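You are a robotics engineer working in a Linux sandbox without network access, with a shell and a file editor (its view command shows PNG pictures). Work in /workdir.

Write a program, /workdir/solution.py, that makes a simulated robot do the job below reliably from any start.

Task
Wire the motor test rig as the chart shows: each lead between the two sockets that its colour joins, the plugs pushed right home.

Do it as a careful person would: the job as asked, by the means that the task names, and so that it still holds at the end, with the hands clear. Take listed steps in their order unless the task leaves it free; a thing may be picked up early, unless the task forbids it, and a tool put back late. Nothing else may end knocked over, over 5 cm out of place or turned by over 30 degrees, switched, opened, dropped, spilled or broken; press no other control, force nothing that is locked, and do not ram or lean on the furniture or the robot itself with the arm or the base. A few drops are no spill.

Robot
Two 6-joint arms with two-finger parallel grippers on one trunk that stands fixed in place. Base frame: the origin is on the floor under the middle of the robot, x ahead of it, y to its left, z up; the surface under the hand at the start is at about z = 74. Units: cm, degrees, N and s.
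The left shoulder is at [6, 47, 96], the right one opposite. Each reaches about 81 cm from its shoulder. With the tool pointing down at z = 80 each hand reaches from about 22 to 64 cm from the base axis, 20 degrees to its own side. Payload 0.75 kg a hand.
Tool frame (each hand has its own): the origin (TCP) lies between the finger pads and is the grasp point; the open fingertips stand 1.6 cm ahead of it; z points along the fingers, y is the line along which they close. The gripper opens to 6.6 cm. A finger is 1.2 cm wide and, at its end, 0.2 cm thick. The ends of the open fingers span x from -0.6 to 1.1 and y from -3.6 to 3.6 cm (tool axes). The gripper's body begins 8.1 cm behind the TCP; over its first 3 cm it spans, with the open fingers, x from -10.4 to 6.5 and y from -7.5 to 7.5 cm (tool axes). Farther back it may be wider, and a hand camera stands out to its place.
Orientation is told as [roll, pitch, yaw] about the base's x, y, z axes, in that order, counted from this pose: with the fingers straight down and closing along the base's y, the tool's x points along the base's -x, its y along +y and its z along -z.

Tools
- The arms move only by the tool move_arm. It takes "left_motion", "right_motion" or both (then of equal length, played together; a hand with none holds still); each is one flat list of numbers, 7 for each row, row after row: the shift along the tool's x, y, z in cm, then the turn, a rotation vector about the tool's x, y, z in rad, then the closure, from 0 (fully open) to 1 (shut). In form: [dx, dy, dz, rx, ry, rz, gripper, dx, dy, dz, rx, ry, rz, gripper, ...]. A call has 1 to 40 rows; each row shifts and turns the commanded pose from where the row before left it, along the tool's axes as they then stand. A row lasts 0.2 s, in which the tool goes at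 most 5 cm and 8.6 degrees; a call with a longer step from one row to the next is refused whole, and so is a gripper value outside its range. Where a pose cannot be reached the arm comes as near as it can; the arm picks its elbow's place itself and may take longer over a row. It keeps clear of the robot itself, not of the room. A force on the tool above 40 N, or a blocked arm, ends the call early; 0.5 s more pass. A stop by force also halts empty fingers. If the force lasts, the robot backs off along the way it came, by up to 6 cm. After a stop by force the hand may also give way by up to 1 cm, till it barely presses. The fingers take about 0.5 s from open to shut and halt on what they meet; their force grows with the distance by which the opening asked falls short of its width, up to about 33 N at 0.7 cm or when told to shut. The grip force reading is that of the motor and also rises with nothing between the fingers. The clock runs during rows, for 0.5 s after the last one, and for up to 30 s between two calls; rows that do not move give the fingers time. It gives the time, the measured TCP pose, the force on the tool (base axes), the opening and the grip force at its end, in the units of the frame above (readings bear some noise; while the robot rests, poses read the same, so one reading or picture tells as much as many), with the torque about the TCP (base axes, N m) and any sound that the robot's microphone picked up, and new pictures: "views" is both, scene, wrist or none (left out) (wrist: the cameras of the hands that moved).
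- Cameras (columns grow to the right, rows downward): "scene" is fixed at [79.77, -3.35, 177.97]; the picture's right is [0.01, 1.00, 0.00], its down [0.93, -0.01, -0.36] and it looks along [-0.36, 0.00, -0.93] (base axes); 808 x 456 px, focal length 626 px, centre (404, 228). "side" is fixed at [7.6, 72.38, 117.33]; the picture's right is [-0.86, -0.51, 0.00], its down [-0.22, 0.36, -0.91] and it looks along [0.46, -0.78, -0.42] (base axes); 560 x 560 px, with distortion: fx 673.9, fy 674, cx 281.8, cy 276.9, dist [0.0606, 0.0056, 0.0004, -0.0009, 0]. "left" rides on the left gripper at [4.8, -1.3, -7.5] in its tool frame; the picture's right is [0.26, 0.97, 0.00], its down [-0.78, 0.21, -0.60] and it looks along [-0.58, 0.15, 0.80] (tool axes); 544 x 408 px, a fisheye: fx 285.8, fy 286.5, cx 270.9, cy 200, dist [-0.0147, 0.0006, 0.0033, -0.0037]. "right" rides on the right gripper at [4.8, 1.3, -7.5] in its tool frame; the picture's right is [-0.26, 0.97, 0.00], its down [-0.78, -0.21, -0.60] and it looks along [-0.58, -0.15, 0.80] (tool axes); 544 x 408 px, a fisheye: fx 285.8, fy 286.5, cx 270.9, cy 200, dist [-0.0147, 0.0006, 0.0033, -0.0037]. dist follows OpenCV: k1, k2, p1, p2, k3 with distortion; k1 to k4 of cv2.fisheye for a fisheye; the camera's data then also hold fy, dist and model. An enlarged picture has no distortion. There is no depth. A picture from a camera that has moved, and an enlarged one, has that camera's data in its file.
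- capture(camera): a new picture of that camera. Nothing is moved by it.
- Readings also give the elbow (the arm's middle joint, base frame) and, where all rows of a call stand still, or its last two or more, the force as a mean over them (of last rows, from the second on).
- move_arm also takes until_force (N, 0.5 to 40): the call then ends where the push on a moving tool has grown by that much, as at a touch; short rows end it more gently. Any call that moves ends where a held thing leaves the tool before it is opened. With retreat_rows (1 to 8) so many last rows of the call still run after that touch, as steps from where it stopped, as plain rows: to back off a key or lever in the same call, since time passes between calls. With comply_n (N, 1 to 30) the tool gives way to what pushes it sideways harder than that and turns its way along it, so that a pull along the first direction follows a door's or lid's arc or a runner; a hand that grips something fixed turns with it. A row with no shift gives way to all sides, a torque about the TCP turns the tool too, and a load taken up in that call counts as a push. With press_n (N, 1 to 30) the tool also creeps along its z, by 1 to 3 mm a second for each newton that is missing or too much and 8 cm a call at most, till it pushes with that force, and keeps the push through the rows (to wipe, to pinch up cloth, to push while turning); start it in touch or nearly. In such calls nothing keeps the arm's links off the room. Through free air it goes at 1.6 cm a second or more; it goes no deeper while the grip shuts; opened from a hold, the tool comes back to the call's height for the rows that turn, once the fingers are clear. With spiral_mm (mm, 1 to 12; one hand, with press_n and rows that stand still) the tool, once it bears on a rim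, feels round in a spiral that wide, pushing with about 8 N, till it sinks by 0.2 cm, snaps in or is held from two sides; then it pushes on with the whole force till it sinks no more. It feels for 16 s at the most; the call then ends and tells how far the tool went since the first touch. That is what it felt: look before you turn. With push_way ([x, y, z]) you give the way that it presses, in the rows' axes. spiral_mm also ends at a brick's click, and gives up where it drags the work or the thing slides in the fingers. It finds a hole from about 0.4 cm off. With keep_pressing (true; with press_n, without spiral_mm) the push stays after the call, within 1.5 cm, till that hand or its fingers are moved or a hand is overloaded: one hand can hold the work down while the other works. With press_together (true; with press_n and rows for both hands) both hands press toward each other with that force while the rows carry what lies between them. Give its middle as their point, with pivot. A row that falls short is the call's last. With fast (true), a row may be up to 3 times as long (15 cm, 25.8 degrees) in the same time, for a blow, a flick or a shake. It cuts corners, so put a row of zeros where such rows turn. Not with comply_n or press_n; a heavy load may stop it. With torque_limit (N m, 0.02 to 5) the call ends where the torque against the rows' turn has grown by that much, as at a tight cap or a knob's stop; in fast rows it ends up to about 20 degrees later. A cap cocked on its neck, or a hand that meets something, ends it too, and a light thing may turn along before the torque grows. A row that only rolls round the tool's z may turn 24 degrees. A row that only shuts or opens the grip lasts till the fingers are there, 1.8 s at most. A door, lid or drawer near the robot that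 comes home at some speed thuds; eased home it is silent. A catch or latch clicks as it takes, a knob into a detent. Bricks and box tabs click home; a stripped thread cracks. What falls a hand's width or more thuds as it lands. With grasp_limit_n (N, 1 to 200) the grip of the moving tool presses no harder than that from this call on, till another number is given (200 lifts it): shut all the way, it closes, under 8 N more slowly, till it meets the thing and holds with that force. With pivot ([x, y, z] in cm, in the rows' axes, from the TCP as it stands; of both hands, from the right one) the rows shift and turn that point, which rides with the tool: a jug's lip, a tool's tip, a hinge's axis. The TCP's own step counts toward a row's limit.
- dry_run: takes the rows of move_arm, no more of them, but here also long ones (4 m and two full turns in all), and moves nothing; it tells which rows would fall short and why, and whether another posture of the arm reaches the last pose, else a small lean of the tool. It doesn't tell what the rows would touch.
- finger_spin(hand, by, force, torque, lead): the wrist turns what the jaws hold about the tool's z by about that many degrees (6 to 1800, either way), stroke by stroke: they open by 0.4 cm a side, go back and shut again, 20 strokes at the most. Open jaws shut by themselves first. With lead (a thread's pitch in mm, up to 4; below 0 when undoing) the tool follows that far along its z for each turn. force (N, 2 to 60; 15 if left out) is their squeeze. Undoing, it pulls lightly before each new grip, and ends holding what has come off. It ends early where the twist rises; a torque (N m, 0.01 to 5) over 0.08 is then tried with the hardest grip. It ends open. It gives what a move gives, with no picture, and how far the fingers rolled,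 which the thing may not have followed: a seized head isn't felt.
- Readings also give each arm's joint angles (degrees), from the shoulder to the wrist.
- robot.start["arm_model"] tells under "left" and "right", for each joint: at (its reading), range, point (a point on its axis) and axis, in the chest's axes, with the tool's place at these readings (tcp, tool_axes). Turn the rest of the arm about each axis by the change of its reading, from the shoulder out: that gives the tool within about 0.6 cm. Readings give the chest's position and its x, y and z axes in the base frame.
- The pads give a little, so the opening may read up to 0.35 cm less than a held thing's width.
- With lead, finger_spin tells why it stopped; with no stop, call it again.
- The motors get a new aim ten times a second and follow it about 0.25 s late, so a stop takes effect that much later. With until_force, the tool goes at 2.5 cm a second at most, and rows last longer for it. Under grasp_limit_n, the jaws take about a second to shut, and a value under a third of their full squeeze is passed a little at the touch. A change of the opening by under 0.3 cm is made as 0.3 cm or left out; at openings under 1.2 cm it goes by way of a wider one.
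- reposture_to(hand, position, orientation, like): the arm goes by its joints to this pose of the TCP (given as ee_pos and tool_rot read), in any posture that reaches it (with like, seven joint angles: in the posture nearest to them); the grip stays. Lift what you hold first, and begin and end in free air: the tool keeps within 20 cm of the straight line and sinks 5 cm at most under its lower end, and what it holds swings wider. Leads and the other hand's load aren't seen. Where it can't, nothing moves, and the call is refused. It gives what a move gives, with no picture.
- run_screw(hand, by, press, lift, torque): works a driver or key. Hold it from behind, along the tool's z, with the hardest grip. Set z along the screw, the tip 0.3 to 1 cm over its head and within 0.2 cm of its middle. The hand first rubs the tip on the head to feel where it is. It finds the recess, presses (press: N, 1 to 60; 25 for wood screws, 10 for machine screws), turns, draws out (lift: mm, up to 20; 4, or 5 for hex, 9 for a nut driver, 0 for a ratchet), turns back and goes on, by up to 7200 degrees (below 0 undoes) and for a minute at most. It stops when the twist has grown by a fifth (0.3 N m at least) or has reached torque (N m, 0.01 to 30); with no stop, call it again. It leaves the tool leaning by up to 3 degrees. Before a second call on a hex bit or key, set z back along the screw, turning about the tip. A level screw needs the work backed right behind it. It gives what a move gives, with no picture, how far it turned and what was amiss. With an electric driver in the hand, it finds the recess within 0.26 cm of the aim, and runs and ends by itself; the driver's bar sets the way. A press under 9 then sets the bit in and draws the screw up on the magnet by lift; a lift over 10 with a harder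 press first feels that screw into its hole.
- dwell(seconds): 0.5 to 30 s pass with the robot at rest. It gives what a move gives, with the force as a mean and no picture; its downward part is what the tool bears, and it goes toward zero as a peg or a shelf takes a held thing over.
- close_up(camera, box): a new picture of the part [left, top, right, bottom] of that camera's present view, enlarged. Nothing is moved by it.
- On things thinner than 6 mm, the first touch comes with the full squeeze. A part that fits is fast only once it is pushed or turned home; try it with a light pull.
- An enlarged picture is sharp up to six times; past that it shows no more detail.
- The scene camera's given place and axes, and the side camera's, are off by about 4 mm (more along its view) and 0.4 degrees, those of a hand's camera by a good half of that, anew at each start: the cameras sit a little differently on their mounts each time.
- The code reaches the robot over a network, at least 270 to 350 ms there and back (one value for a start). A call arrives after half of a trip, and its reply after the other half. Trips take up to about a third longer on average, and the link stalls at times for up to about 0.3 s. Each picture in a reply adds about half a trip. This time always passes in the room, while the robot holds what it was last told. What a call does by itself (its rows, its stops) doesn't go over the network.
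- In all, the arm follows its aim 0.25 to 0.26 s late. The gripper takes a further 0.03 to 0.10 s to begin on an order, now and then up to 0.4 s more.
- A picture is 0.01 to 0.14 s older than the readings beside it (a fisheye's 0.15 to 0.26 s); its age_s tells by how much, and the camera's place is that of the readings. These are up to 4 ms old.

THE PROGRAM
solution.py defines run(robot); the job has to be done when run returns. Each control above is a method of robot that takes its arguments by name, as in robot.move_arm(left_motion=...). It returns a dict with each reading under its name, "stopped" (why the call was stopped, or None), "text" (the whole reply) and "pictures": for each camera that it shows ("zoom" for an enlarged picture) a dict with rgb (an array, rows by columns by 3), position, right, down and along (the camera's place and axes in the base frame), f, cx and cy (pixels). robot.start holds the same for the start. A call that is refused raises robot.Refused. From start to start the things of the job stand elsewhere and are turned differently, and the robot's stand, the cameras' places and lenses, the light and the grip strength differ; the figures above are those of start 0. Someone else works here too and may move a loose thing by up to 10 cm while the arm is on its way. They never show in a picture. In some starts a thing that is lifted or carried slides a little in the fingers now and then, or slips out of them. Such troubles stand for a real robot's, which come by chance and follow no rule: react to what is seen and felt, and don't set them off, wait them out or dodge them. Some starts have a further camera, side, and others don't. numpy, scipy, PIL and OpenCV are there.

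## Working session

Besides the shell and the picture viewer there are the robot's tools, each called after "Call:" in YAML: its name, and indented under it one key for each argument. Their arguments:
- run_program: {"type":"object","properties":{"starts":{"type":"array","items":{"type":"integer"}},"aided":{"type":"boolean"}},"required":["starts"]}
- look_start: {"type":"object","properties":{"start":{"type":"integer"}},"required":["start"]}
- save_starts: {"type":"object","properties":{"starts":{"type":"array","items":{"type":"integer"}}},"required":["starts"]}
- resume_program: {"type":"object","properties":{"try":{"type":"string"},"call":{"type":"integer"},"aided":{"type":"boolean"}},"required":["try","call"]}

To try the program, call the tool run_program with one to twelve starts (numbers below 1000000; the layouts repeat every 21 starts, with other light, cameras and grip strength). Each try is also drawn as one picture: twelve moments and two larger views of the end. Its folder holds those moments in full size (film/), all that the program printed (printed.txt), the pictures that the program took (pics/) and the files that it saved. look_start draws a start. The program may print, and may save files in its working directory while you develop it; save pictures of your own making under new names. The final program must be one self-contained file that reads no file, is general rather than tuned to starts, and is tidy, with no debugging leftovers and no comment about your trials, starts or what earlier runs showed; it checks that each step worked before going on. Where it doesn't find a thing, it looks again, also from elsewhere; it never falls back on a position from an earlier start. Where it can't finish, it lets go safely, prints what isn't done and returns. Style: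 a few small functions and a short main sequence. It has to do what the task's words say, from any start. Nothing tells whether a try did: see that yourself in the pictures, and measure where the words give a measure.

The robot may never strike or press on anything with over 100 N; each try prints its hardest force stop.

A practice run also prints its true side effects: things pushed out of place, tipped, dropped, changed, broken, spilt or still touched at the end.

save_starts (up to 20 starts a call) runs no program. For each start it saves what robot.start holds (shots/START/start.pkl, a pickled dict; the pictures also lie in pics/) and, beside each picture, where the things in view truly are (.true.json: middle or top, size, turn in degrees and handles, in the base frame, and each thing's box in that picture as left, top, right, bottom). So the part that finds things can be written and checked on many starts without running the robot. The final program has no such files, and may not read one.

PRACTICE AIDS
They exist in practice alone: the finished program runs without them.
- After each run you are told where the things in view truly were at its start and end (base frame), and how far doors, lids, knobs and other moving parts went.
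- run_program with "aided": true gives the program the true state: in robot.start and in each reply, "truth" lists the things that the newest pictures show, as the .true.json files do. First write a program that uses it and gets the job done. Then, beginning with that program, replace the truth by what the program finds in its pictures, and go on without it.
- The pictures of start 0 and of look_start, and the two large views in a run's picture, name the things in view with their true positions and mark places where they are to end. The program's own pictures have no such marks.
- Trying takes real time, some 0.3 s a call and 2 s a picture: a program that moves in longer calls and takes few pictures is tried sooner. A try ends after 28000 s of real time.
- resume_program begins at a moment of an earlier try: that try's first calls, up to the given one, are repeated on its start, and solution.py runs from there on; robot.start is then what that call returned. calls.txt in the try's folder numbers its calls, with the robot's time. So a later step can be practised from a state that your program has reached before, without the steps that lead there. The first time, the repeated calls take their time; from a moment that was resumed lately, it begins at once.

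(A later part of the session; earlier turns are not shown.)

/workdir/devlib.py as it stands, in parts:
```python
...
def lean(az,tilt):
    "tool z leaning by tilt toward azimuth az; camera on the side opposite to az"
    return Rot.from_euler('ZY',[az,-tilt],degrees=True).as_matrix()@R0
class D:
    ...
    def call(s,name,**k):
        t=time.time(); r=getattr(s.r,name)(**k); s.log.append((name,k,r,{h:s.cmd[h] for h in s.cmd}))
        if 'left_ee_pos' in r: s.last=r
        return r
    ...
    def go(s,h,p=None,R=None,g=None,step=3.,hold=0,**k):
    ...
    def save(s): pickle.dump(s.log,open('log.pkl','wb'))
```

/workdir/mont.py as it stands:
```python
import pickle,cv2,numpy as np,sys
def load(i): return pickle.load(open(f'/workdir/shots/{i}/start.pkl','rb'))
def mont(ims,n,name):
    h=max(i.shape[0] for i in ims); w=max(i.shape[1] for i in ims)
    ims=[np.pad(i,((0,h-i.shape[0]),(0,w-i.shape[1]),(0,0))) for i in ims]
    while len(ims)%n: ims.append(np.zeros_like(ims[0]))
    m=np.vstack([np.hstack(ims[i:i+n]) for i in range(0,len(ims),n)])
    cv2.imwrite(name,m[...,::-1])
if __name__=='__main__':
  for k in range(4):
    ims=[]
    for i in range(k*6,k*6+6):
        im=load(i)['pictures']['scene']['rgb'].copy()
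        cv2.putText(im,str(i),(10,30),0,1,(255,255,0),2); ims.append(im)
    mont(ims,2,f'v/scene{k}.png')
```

Call:
run_program:
  starts: [0]
  aided: true

```text
start 0: the program ran to its end; ended at 49 s after 42 calls; force stops 0; side effects: none; picture: runs/003_start0/film.png
truly, at the start (base frame, cm): red lead middle [46.6, 34.1, 74.2]; red plug middle [35.5, 32.4, 74.6], turned -71.0 degrees; red plug middle [36.9, 28.4, 74.6], turned -71.0 degrees; yellow lead middle [51.6, 23.9, 74.2]; yellow plug middle [40.3, 23.7, 74.6], turned -78.0 degrees; yellow plug middle [41.2, 19.6, 74.6], turned -78.0 degrees; green lead middle [50.5, 15.7, 74.2]; green plug middle [40.0, 11.9, 74.6], turned -59.0 degrees; green plug middle [42.2, 8.3, 74.6], turned -59.0 degrees; blue lead middle [43.0, -27.3, 74.2]; blue plug middle [31.6, -27.7, 74.6], turned -55.0 degrees; blue plug middle [34.0, -31.1, 74.6], turned -55.0 degrees; black lead middle [68.2, -35.3, 74.2]; black plug middle [57.9, -39.7, 74.6], turned -56.0 degrees; black plug middle [60.2, -43.2, 74.6], turned -56.0 degrees; wiring chart middle [77.0, 0.8, 87.3], turned -94.0 degrees
truly, at the end (base frame, cm): red lead middle [46.6, 34.1, 74.2]; red plug middle [35.5, 32.4, 74.6], turned -71.0 degrees; red plug middle [36.9, 28.4, 74.6], turned -71.0 degrees; yellow lead middle [51.6, 23.9, 74.2]; yellow plug middle [40.3, 23.7, 74.6], turned -78.0 degrees; yellow plug middle [41.2, 19.6, 74.6], turned -78.0 degrees; green lead middle [50.5, 15.7, 74.2]; green plug middle [40.0, 11.9, 74.6], turned -59.0 degrees; green plug middle [42.2, 8.3, 74.6], turned -59.0 degrees; blue lead middle [43.0, -27.3, 74.2]; blue plug middle [31.6, -27.7, 74.6], turned -55.0 degrees; blue plug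 middle [34.0, -31.1, 74.6], turned -55.0 degrees; black lead middle [68.2, -35.3, 74.2]; black plug middle [57.9, -39.7, 74.6], turned -56.0 degrees; black plug middle [60.2, -43.2, 74.6], turned -56.0 degrees; wiring chart middle [77.0, 0.8, 87.3], turned -94.0 degrees
95.9, -15.7, 7.7, 17.6] None
26 left t 32.0 to [46.   4.  85.9] err [-0.02 -0.06  0.23] [-0.2 -0.1  0. ] F [-3.4, 4.1, 1.1] w 6.58 0.1 q [47.8, 31.6, 0.0, 95.8, -15.2, 7.7, 17.1] None
27 left t 33.1 to [46.  4. 86.] err [-0.03 -0.04  0.1 ] [-0.1 -0.   0.1] F [-3.4, 3.0, -0.9] w 6.58 0.0 q [47.8, 31.6, 0.0, 95.8, -15.0, 7.8, 16.9] None
28 left t 34.2 to [46.   4.  86.1] err [-0.05 -0.05 -0.04] [0. 0. 0.] F [-1.3, 2.3, -0.7] w 6.58 0.0 q [47.8, 31.6, 0.0, 95.8, -14.8, 7.9, 16.6] None
29 left t 35.2 to [46.   4.  86.2] err [-0.06 -0.03 -0.16] [0.1 0.1 0.1] F [-1.3, 0.6, -1.3] w 6.58 0.0 q [47.8, 31.6, 0.0, 95.8, -14.5, 8.1, 16.4] None
30 left t 36.3 to [45.9  3.9 86.2] err [ 0.05  0.07 -0.15] [0.  0.1 0.2] F [0.0, 0.4, -0.5] w 6.58 0.1 q [47.8, 31.6, 0.0, 95.8, -15.0, 8.1, 17.1] None
31 left t 37.4 to [45.8  3.8 86.2] err [ 0.06  0.16 -0.17] [0.2 0.3 0.2] F [-1.3, 3.3, -0.4] w 6.58 0.0 q [47.9, 31.6, 0.0, 95.8, -15.3, 8.3, 17.4] None
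32 left t 38.4 to [45.7  3.7 86.2] err [ 0.06  0.15 -0.15] [0.1 0.2 0.2] F [-1.5, 3.7, -0.1] w 6.58 0.1 q [48.1, 31.6, 0.0, 95.8, -16.4, 8.3, 18.6] None
33 left t 39.5 to [45.6  3.6 86.2] err [ 0.09  0.15 -0.15] [0.1 0.2 0.2] F [-2.6, 4.4, -0.2] w 6.58 0.1 q [48.3, 31.6, 0.0, 95.7, -17.0, 8.4, 19.3] None
34 left t 40.5 to [45.5  3.5 86.2] err [ 0.03  0.11 -0.12] [0.1 0.2 0.2] F [-0.7, 2.6, -1.1] w 6.58 0.1 q [48.5, 31.6, 0.0, 95.7, -18.2, 8.4, 20.7] None
35 left t 41.6 to [45.4  3.4 86.2] err [ 0.06  0.11 -0.13] [0.1 0.2 0.3] F [-1.2, 3.3, 0.2] w 6.58 0.1 q [48.7, 31.6, 0.0, 95.7, -19.0, 8.5, 21.7] None
36 left t 42.7 to [45.5  3.5 86.2] err [-0.14 -0.05 -0.12] [0.1 0.1 0. ] F [-2.9, 3.3, 0.2] w 6.58 0.1 q [48.8, 31.6, 0.0, 95.7, -18.6, 8.5, 21.0] None
37 left t 43.8 to [45.6  3.6 86.2] err [-0.2  -0.12 -0.11] [ 0.2  0.2 -0. ] F [-3.3, 2.3, -0.2] w 6.58 0.1 q [48.7, 31.6, 0.0, 95.6, -17.9, 8.6, 20.2] None
38 left t 44.9 to [45.7  3.7 86.2] err [-0.15 -0.1  -0.12] [0.3 0.2 0.1] F [-0.9, 0.5, -1.0] w 6.58 0.1 q [48.5, 31.6, 0.0, 95.6, -17.2, 8.6, 19.4] None
39 left t 45.9 to [45.8  3.8 86.2] err [-0.13 -0.07 -0.12] [0.3 0.2 0.1] F [-0.7, -0.6, 0.1] w 6.58 0.2 q [48.3, 31.6, 0.0, 95.6, -16.3, 8.6, 18.4] None
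40 left t 47.0 to [45.9  3.9 86.2] err [-0.18 -0.13 -0.12] [0.3 0.2 0.1] F [0.9, -1.7, 0.3] w 6.58 0.0 q [48.2, 31.6, 0.0, 95.6, -15.9, 8.6, 18.0] None
41 left t 48.1 to [46.   4.  86.2] err [-0.1  -0.08 -0.12] [ 0.3  0.2 -0. ] F [1.9, -3.5, -0.1] w 6.58 0.0 q [47.9, 31.6, 0.0, 95.6, -14.7, 8.5, 16.6] None
every row is in reach
```

```bash
cd /workdir; ls
```

```text
devlib.py
e1.py
mont.py
pics
runs
shots
solution.py
start0
stats.py
v
```

```bash
cd /workdir; ls runs/003_start0 runs/003_start0/*/; head -c 9000 runs/003_start0/printed.txt; head -20 runs/003_start0/calls.txt
```

```text
runs/003_start0:
calls.txt
film
film.png
log.pkl
pics
printed.txt
solution.py

runs/003_start0/film/:
00_0s.png
01_5s.png
02_10s.png
03_10s.png
04_17s.png
05_22s.png
06_28s.png
07_33s.png
08_38s.png
09_38s.png
10_44s.png
11_49s.png

runs/003_start0/pics/:
000_left.json
000_left.png
000_right.json
000_right.png
000_scene.json
000_scene.png
000_side.json
000_side.png
003_scene.json
003_scene.png
004_zoom.json
004_zoom.png
005_zoom.json
005_zoom.png
006_zoom.json
006_zoom.png
007_zoom.json
007_zoom.png
008_zoom.json
008_zoom.png
009_zoom.json
009_zoom.png
012_side.json
012_side.png
014_side.json
014_side.png
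015_left.json
015_left.png
017_left.json
017_left.png
018_side.json
018_side.png
019_left.json
019_left.png
020_zoom.json
020_zoom.png
022_left.json
022_left.png
1 left t 2.3 to [36. 30. 95.] err [ 0.1   0.01 -0.17] [-0.1  0.6  0.3] F [6.4, -3.5, 0.0] w 6.6 0.1 q [29.3, 1.7, 0.0, 109.9, 0.4, 69.0, 29.4] None
t: 2.3
left_ee_pos: [36.1, 30.01, 94.83]
left_tool_rot: [-0.1, 0.6, 0.3]
left_wrist_force: [6.4, -3.5, 0.0]
left_wrist_torque: [0.15, 0.14, -0.03]
left_gripper_width: 6.6
left_grip_force: 0.1
left_joint angles: [29.3, 1.7, 0.0, 109.9, 0.4, 69.0, 29.4]
left_elbow: [12.0, 43.71, 125.8]
right_ee_pos: [37.98, -17.2, 97.12]
right_tool_rot: [-0.4, 0.4, 0.2]
right_wrist_force: [2.2, 2.5, 1.8]
right_wrist_torque: [-0.13, 0.14, 0.02]
right_gripper_width: 6.6
right_grip_force: 0.1
right_joint angles: [43.0, 17.1, 0.0, 84.2, 0.1, 79.4, 42.7]
right_elbow: [16.59, -37.1, 122.91]
left joints allow a turn about the tool's z of: [200.0, -140.0]
chest position: [-0.01, 0.02, 96.01]
chest axes: [[1.0, 0.0, 0.0], [0.0, 1.0, 0.0], [0.0, 0.0, 1.0]]
dict_keys(['stopped', 'text', 't', 'left_ee_pos', 'left_tool_rot', 'left_wrist_force', 'left_wrist_torque', 'left_gripper_width', 'left_grip_force', 'left_joint angles', 'left_elbow', 'right_ee_pos', 'right_tool_rot', 'right_wrist_force', 'right_wrist_torque', 'right_gripper_width', 'right_grip_force', 'right_joint angles', 'right_elbow', "left joints allow a turn about the tool's z of", 'chest position', 'chest axes', 'truth', 'pictures'])
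2 right t 4.6 to [ 36. -35.  95.] err [ 0.04  0.08 -0.18] [0.  0.5 0. ] F [6.4, 2.4, -0.4] w 6.6 0.1 q [21.8, -2.2, 0.0, 114.5, 0.2, 68.2, 21.7] None
taken dict_keys(['stopped', 'text', 'taken', 'truth', 'pictures'])
3.14 times; it has an f, cx and cy of its own {'position': array([ 79.77,  -3.35, 177.97]), 'right': array([0.0061, 1.    , 0.    ]), 'down': array([ 0.9313, -0.0057, -0.3641]), 'along': array([-0.3641,  0.0022, -0.9314]), 'f': 1970.0, 'cx': 526.6, 'cy': -6.3, 'age_s': 0.06, 'rgb': (456, 808, 3)}
10 left t 10.3 to [38. 25. 88.] err [-0.27  0.14  0.24] [-0.5  0.3 -0.3] F [-3.8, 2.2, 1.4] w 6.6 0.1 q [34.3, 13.7, 0.0, 107.5, 0.7, 58.8, 63.6] None
12 left t 14.3 to [38. 22. 88.] err [-0.22  0.06  0.22] [-0.5  0.1  0.7] F [-4.2, 3.2, 0.6] w 1.12 0.1 q [37.9, 16.6, 0.0, 103.0, 0.5, 60.2, -21.7] None
14 left t 16.7 to [40. 10. 90.] err [-0.32  0.15  0.27] [-0.2  0.5  0. ] F [-3.9, 5.7, 1.4] w 6.58 0.1 q [47.8, 20.6, 0.0, 94.9, -0.7, 44.8, 3.2] None
15 left t 18.7 to [46.  4. 86.] err [-0.22  0.01  0.23] [0.  0.2 0.1] F [-4.5, 5.3, 3.1] w 6.58 0.0 q [47.9, 31.2, 0.0, 96.0, -13.8, 8.3, 15.8] None
17 left t 21.4 to [46.  4. 86.] err [-0.13 -0.01  0.22] [ 0.1  0.  -0. ] F [-3.2, 3.9, 2.2] w 1.12 0.0 q [47.9, 31.3, 0.0, 95.9, -14.5, 8.2, 16.3] None
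2.29 times; it has an f, cx and cy of its own {'position': array([38.83,  9.17, 88.17]), 'right': array([ 0.5552,  0.8125, -0.1782]), 'down': array([0.2353, 0.052 , 0.9705]), 'along': array([ 0.7978, -0.5807, -0.1623]), 'f': 655.7, 'cx': 274.4, 'cy': 440.9, 'age_s': 0.199, 'rgb': (544, 544, 3)}
19 left t 24.0 to [46.  4. 86.] err [-0.09 -0.02  0.24] [ 0.1 -0.1  0. ] F [-2.3, 4.0, 2.7] w 0.0 23.5 q [47.9, 31.4, 0.0, 95.9, -15.1, 8.2, 16.9] None
20 left t 25.7 to [46.   4.  85.9] err [-0.13 -0.12  0.33] [-0.3  0.3  0.1] F [-1.7, 2.5, 3.0] w 6.58 0.0 q [47.8, 31.4, 0.0, 95.8, -12.8, 8.0, 15.0] None
21 left t 26.7 to [46.   4.  85.8] err [-0.11 -0.14  0.45] [-0.4  0.2  0.1] F [-0.9, 1.0, 1.9] w 6.58 0.0 q [47.8, 31.4, 0.0, 95.8, -12.8, 7.9, 15.0] None
22 left t 27.8 to [46.   4.  85.7] err [ 0.   -0.08  0.59] [-0.4 -0.1  0.2] F [-0.4, 1.5, 1.9] w 6.58 0.1 q [47.8, 31.4, 0.0, 95.8, -15.3, 7.7, 17.4] None
23 left t 28.9 to [46.   4.  85.6] err [ 0.01 -0.08  0.59] [-0.2 -0.2  0.1] F [-0.3, 0.6, 2.9] w 6.58 0.1 q [47.8, 31.5, 0.0, 95.8, -15.8, 7.7, 17.6] None
24 left t 29.9 to [46.   4.  85.7] err [ 0.02 -0.07  0.48] [-0.2 -0.2  0.1] F [-2.4, 2.3, 2.0] w 6.58 0.1 q [47.8, 31.6, 0.0, 95.9, -16.0, 7.6, 17.8] None
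25 left t 31.0 to [46.   4.  85.8] err [ 0.01 -0.07  0.35] [-0.2 -0.2 -0. ] F [-1.1, -0.4, 1.3] w 6.58 0.1 q [47.8, 31.6, 0.0, 95.9, -15.7, 7.7, 17.6] None
26 left t 32.0 to [46.   4.  85.9] err [-0.02 -0.06  0.23] [-0.2 -0.1  0. ] F [-3.4, 4.1, 1.1] w 6.58 0.1 q [47.8, 31.6, 0.0, 95.8, -15.2, 7.7, 17.1] None
27 left t 33.1 to [46.  4. 86.] err [-0.03 -0.04  0.1 ] [-0.1 -0.   0.1] F [-3.4, 3.0, -0.9] w 6.58 0.0 q [47.8, 31.6, 0.0, 95.8, -15.0, 7.8, 16.9] None
28 left t 34.2 to [46.   4.  86.1] err [-0.05 -0.05 -0.04] [0. 0. 0.] F [-1.3, 2.3, -0.7] w 6.58 0.0 q [47.8, 31.6, 0.0, 95.8, -14.8, 7.9, 16.6] None
29 left t 35.2 to [46.   4.  86.2] err [-0.06 -0.03 -0.16] [0.1 0.1 0.1] F [-1.3, 0.6, -1.3] w 6.58 0.0 q [47.8, 31.6, 0.0, 95.8, -14.5, 8.1, 16.4] None
30 left t 36.3 to [45.9  3.9 86.2] err [ 0.05  0.07 -0.15] [0.  0.1 0.2] F [0.0, 0.4, -0.5] w 6.58 0.1 q [47.8, 31.6, 0.0, 95.8, -15.0, 8.1, 17.1] None
31 left t 37.4 to [45.8  3.8 86.2] err [ 0.06  0.16 -0.17] [0.2 0.3 0.2] F [-1.3, 3.3, -0.4] w 6.58 0.0 q [47.9, 31.6, 0.0, 95.8, -15.3, 8.3, 17.4] None
32 left t 38.4 to [45.7  3.7 86.2] err [ 0.06  0.15 -0.15] [0.1 0.2 0.2] F [-1.5, 3.7, -0.1] w 6.58 0.1 q [48.1, 31.6, 0.0, 95.8, -16.4, 8.3, 18.6] None
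33 left t 39.5 to [45.6  3.6 86.2] err [ 0.09  0.15 -0.15] [0.1 0.2 0.2] F [-2.6, 4.4, -0.2] w 6.58 0.1 q [48.3, 31.6, 0.0, 95.7, -17.0, 8.4, 19.3] None
34 left t 40.5 to [45.5  3.5 86.2] err [ 0.03  0.11 -0.12] [0.1 0.2 0.2] F [-0.7, 2.6, -1.1] w 6.58 0.1 q [48.5, 31.6, 0.0, 95.7, -18.2, 8.4, 20.7] None
35 left t 41.6 to [45.4  3.4 86.2] err [ 0.06  0.11 -0.13] [0.1 0.2 0.3] F [-1.2, 3.3, 0.2] w 6.58 0.1 q [48.7, 31.6, 0.0, 95.7, -19.0, 8.5, 21.7] None
36 left t 42.7 to [45.5  3.5 86.2] err [-0.14 -0.05 -0.12] [0.1 0.1 0. ] F [-2.9, 3.3, 0.2] w 6.58 0.1 q [48.8, 31.6, 0.0, 95.7, -18.6, 8.5, 21.0] None
37 left t 43.8 to [45.6  3.6 86.2] err [-0.2  -0.12 -0.11] [ 0.2  0.2 -0. ] F [-3.3, 2.3, -0.2] w 6.58 0.1 q [48.7, 31.6, 0.0, 95.6, -17.9, 8.6, 20.2] None
38 left t 44.9 to [45.7  3.7 86.2] err [-0.15 -0.1  -0.12] [0.3 0.2 0.1] F [-0.9, 0.5, -1.0] w 6.58 0.1 q [48.5, 31.6, 0.0, 95.6, -17.2, 8.6, 19.4] None
39 left t 45.9 to [45.8  3.8 86.2] err [-0.13 -0.07 -0.12] [0.3 0.2 0.1] F [-0.7, -0.6, 0.1] w 6.58 0.2 q [48.3, 31.6, 0.0, 95.6, -16.3, 8.6, 18.4] None
40 left t 47.0 to [45.9  3.9 86.2] err [-0.18 -0.13 -0.12] [0.3 0.2 0.1] F [0.9, -1.7, 0.3] w 6.58 0.0 q [48.2, 31.6, 0.0, 95.6, -15.9, 8.6, 18.0] None
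41 left t 48.1 to [46.   4.  86.2] err [-0.1  -0.08 -0.12] [ 0.3  0.2 -0. ] F [1.9, -3.5, -0.1] w 6.58 0.0 q [47.9, 31.6, 0.0, 95.6, -14.7, 8.5, 16.6] None
every row is in reach
1 2.3 s move_arm
2 4.6 s move_arm
3 5.0 s capture
4 5.5 s close_up
5 6.0 s close_up
6 6.6 s close_up
7 7.1 s close_up
8 7.7 s close_up
9 8.3 s close_up
10 10.3 s move_arm
11 10.7 s capture
12 14.3 s move_arm
13 14.7 s capture
14 16.7 s move_arm
15 18.7 s move_arm
16 19.2 s capture
17 21.4 s move_arm
18 22.0 s close_up
19 24.0 s move_arm
20 25.7 s move_arm
```

```bash
cd /workdir; cat > m.py <<'E'
import sys,cv2,numpy as np
from mont import mont
n=int(sys.argv[1]); ims=[]
for f in sys.argv[2:]:
    im=cv2.imread(f)[...,::-1].copy(); cv2.putText(im,f.split('/')[-1][:-4],(5,15),0,.5,(255,0,255),1); ims.append(im)
mont(ims,n,'/workdir/v/m.png')
E
cd runs/003_start0/pics; python3 ../../../m.py 2 004_zoom.png 007_zoom.png 005_zoom.png 006_zoom.png 008_zoom.png 009_zoom.png; cp /workdir/v/m.png /workdir/v/m1.png;  python3 ../../../m.py 3 012_side.png 014_side.png 018_side.png 015_left.png 017_left.png 019_left.png 020_zoom.png 022_left.png
```

```text
(no output)
```

View /workdir/v/m1.png

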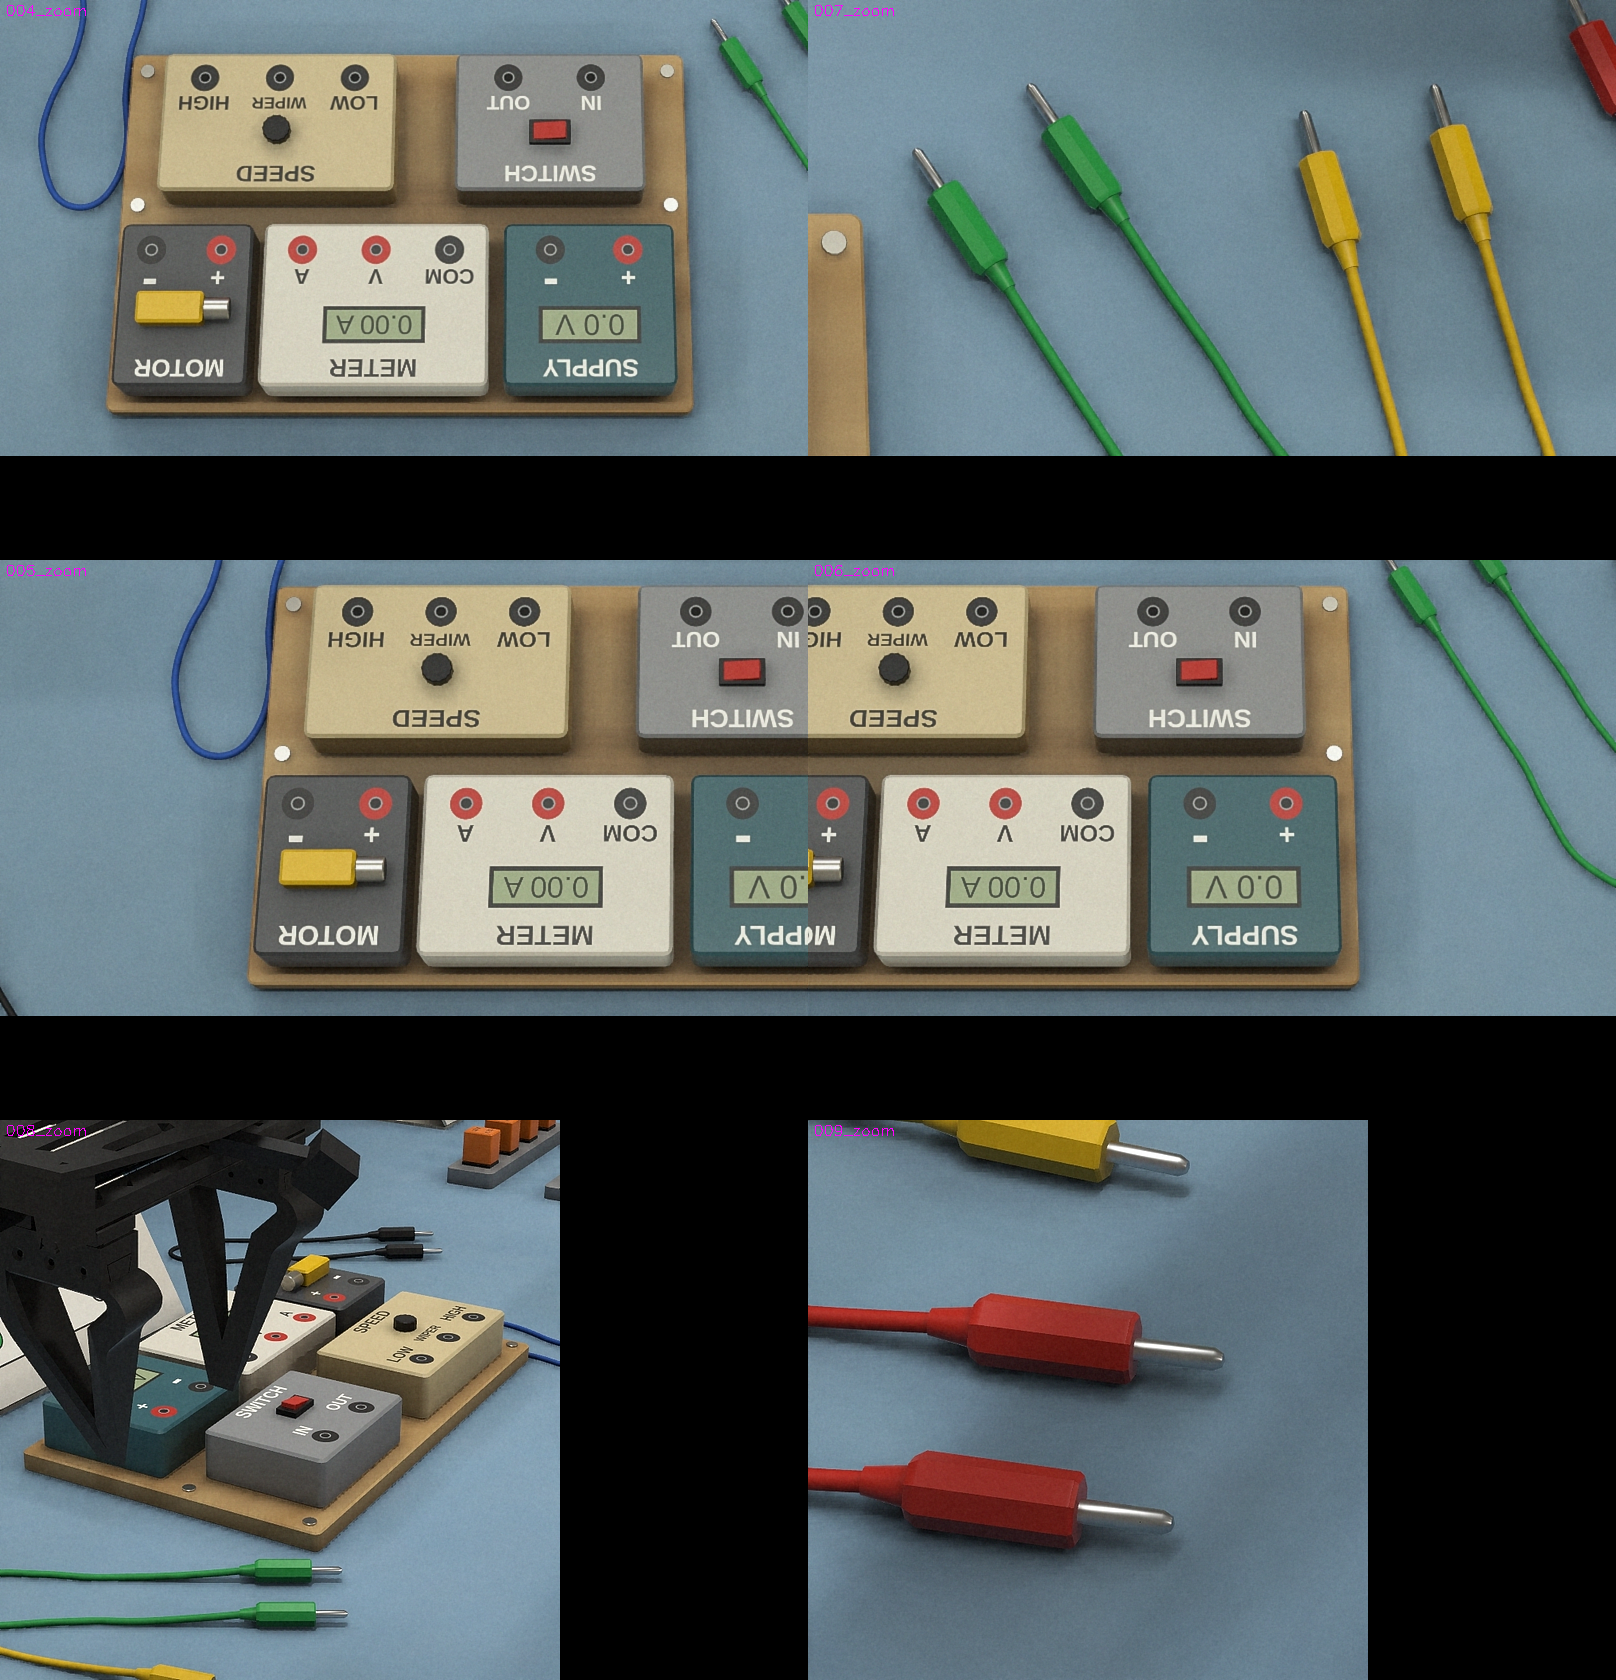

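View /workdir/v/m.png

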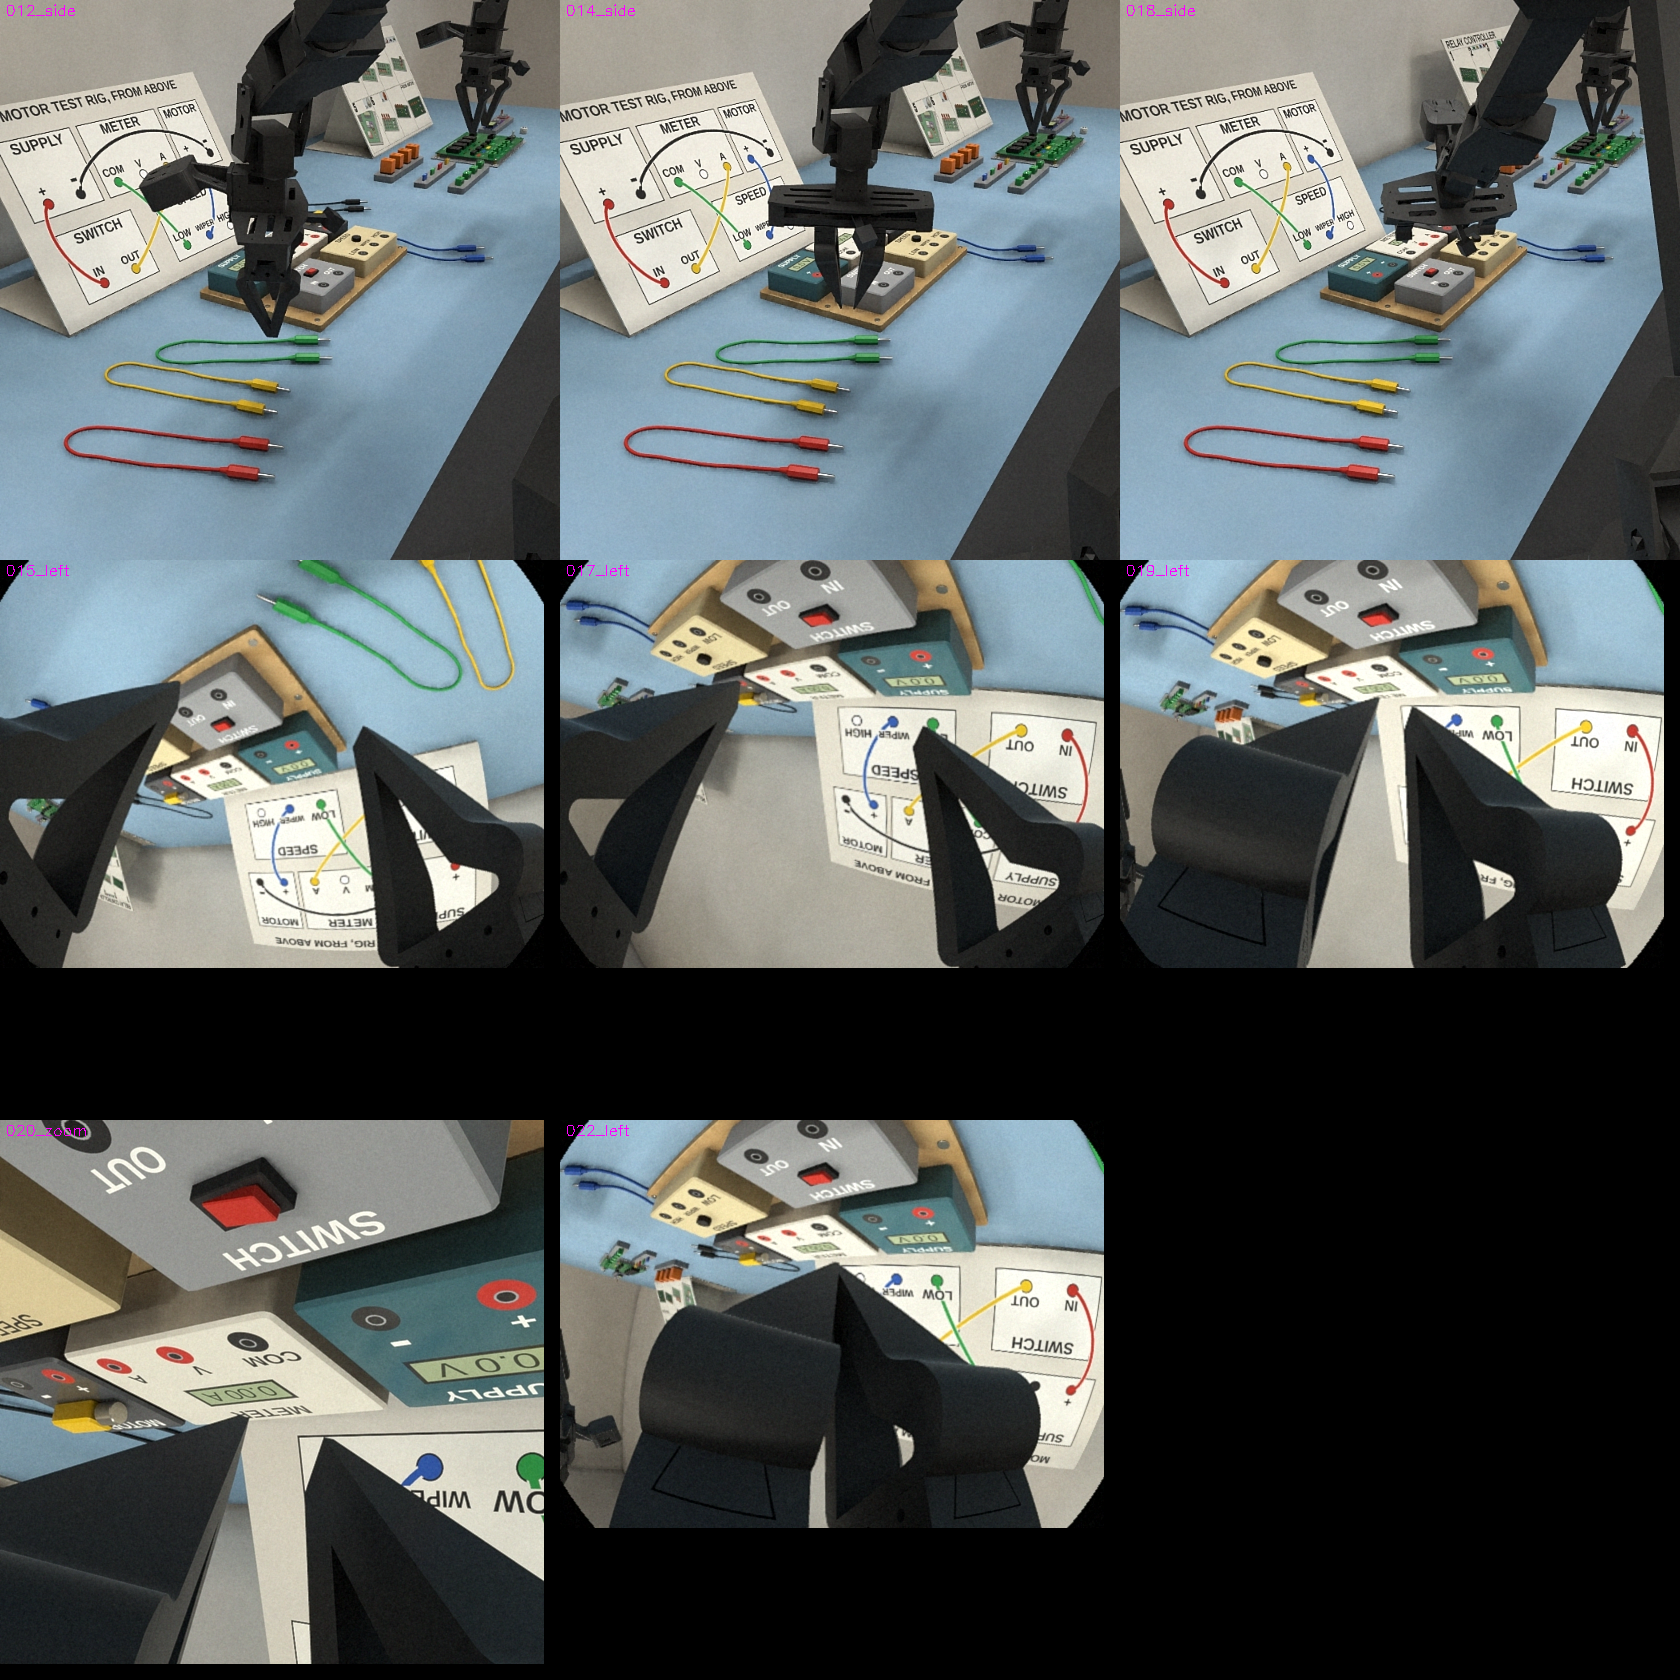

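```bash
cd /workdir; cat > e2.py <<'E'
def run(robot):
    d=D(robot)
    c=robot.start['pictures']['side']
    P=np.array([38,24,90.])
    v=c['position']-(P+[0,0,6]); v/=np.linalg.norm(v)
    z=np.array([0,0,-1.]); z-=v*(z@v); z/=np.linalg.norm(z)
    R=np.column_stack([np.cross(v,z),v,z])
    d.go('right',[36,-35,100],lean(0,0))
    d.go('left',P,R,g=0.83,hold=2)
    d.call('close_up',camera='side',box=[130,60,410,340])
    R=np.column_stack([v,np.cross(z,v),z])
    d.go('left',P,R,g=0.83,hold=2)
    d.call('close_up',camera='side',box=[130,60,410,340])
    d.go('left',[36,5,95],lean(0,0),g=0)
    # rig views for the model
    for p,a,t in (([42,4,90],-20,15),([47,2,90],-30,30),([46,-3,88],-45,30)):
        d.go('left',p,lean(a,t),hold=2)
        d.call('close_up',camera='left',box=[100,0,440,255])
    d.go('left',[33,25,100],lean(0,0))
    for p,a,t in (([42,-12,90],20,15),([47,-10,90],30,30),([46,-5,88],45,30)):
        d.go('right',p,lean(a,t),hold=2)
        d.call('close_up',camera='right',box=[100,0,440,255])
    d.save()
E
cat devlib.py e2.py > solution.py
```

```text
(no output)
```

Call:
run_program:
  starts: [0]

```text
start 0: the program ran to its end; ended at 32 s after 19 calls; force stops 0; side effects: none; picture: runs/004_start0/film.png
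truly, at the start (base frame, cm): red lead middle [46.6, 34.1, 74.2]; red plug middle [35.5, 32.4, 74.6], turned -71.0 degrees; red plug middle [36.9, 28.4, 74.6], turned -71.0 degrees; yellow lead middle [51.6, 23.9, 74.2]; yellow plug middle [40.3, 23.7, 74.6], turned -78.0 degrees; yellow plug middle [41.2, 19.6, 74.6], turned -78.0 degrees; green lead middle [50.5, 15.7, 74.2]; green plug middle [40.0, 11.9, 74.6], turned -59.0 degrees; green plug middle [42.2, 8.3, 74.6], turned -59.0 degrees; blue lead middle [43.0, -27.3, 74.2]; blue plug middle [31.6, -27.7, 74.6], turned -55.0 degrees; blue plug middle [34.0, -31.1, 74.6], turned -55.0 degrees; black lead middle [68.2, -35.3, 74.2]; black plug middle [57.9, -39.7, 74.6], turned -56.0 degrees; black plug middle [60.2, -43.2, 74.6], turned -56.0 degrees; wiring chart middle [77.0, 0.8, 87.3], turned -94.0 degrees
truly, at the end (base frame, cm): red lead middle [46.6, 34.1, 74.2]; red plug middle [35.5, 32.4, 74.6], turned -71.0 degrees; red plug middle [36.9, 28.4, 74.6], turned -71.0 degrees; yellow lead middle [51.6, 23.9, 74.2]; yellow plug middle [40.3, 23.7, 74.6], turned -78.0 degrees; yellow plug middle [41.2, 19.6, 74.6], turned -78.0 degrees; green lead middle [50.5, 15.7, 74.2]; green plug middle [40.0, 11.9, 74.6], turned -59.0 degrees; green plug middle [42.2, 8.3, 74.6], turned -59.0 degrees; blue lead middle [43.0, -27.3, 74.2]; blue plug middle [31.6, -27.7, 74.6], turned -55.0 degrees; blue plug middle [34.0, -31.1, 74.6], turned -55.0 degrees; black lead middle [68.2, -35.3, 74.2]; black plug middle [57.9, -39.7, 74.6], turned -56.0 degrees; black plug middle [60.2, -43.2, 74.6], turned -56.0 degrees; wiring chart middle [77.0, 0.8, 87.3], turned -94.0 degrees
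1 right t 2.1 to [ 36. -35. 100.] err [ 0.16  0.24 -0.15] [ 0.   0.1 -0.1] F [6.3, 3.0, 0.3] w 6.6 0.0 q [22.0, -5.0, 0.0, 107.7, 0.1, 77.5, 22.1] None
2 left t 4.8 to [38. 24. 90.] err [ 0.01 -0.28  0.55] [-0.9 -0.2  0.2] F [0.0, 0.0, 2.3] w 1.12 0.0 q [39.0, 25.1, 0.0, 87.0, -5.9, 86.7, 72.5] None
4 left t 9.2 to [38. 24. 90.] err [ 0.04 -0.17  0.19] [-0.6 -0.1  0.1] F [-0.3, -0.2, 0.5] w 1.12 0.0 q [39.0, 25.4, 0.0, 87.3, -6.2, 86.3, -17.4] None
6 left t 12.4 to [36.  5. 95.] err [-0.08 -0.17  0.17] [-0.3  0.2 -0.2] F [-6.2, 8.1, -1.7] w 6.58 0.0 q [54.5, 34.0, 0.0, 60.5, 0.4, 85.3, 54.2] None
7 left t 14.5 to [42.  4. 90.] err [ 0.02 -0.18  0.73] [-0.4 -0.4  0.4] F [0.8, -0.8, 3.4] w 6.58 0.0 q [53.1, 36.0, 0.0, 67.1, -9.1, 64.1, 36.5] None
9 left t 16.9 to [47.  2. 90.] err [-0.09 -0.17  0.59] [-0.3 -0.2  0.3] F [0.9, -2.0, 1.3] w 6.58 0.1 q [51.3, 36.7, 0.0, 70.1, -14.8, 45.7, 29.3] None
11 left t 19.3 to [46. -3. 88.] err [-0.13 -0.09  0.21] [-0.1 -0.1 -0.1] F [-7.5, 9.2, 0.8] w 6.58 0.0 q [52.6, 44.1, 0.0, 61.3, -5.3, 44.9, 10.2] None
13 left t 23.1 to [ 33.  25. 100.] err [ 0.25 -0.18 -0.31] [-0.1 -0.3 -0.1] F [4.9, -5.1, 0.8] w 6.58 0.1 q [39.1, -0.4, 0.0, 102.7, 0.0, 77.5, 39.0] None
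14 right t 26.2 to [ 42. -12.  90.] err [-0.29 -0.28  0.11] [-0.3  0.4 -0. ] F [-5.4, -5.3, -0.3] w 6.6 0.1 q [46.9, 23.9, 0.0, 88.7, -8.1, 54.7, 30.9] None
16 right t 28.6 to [ 47. -10.  90.] err [-0.15  0.07  0.53] [ 0.2  0.1 -0.2] F [-0.3, -0.9, 2.1] w 6.6 0.1 q [44.9, 25.5, 0.0, 89.6, -12.4, 36.5, 23.2] None
18 right t 31.0 to [46. -5. 88.] err [-0.19 -0.19  0.11] [-0.3 -0.1 -0.3] F [-3.0, -4.0, 1.2] w 6.6 0.0 q [46.8, 31.5, 0.0, 84.2, -2.2, 34.5, 3.4] None
```

```bash
cd /workdir; cd $(ls -d runs/* | tail -1)/pics; pwd; ls *zoom.png; python3 ../../../m.py 3 *zoom.png
```

```text
/workdir/runs/004_start0/pics
003_zoom.png
006_zoom.png
010_zoom.png
012_zoom.png
015_zoom.png
019_zoom.png
021_zoom.png
023_zoom.png
```

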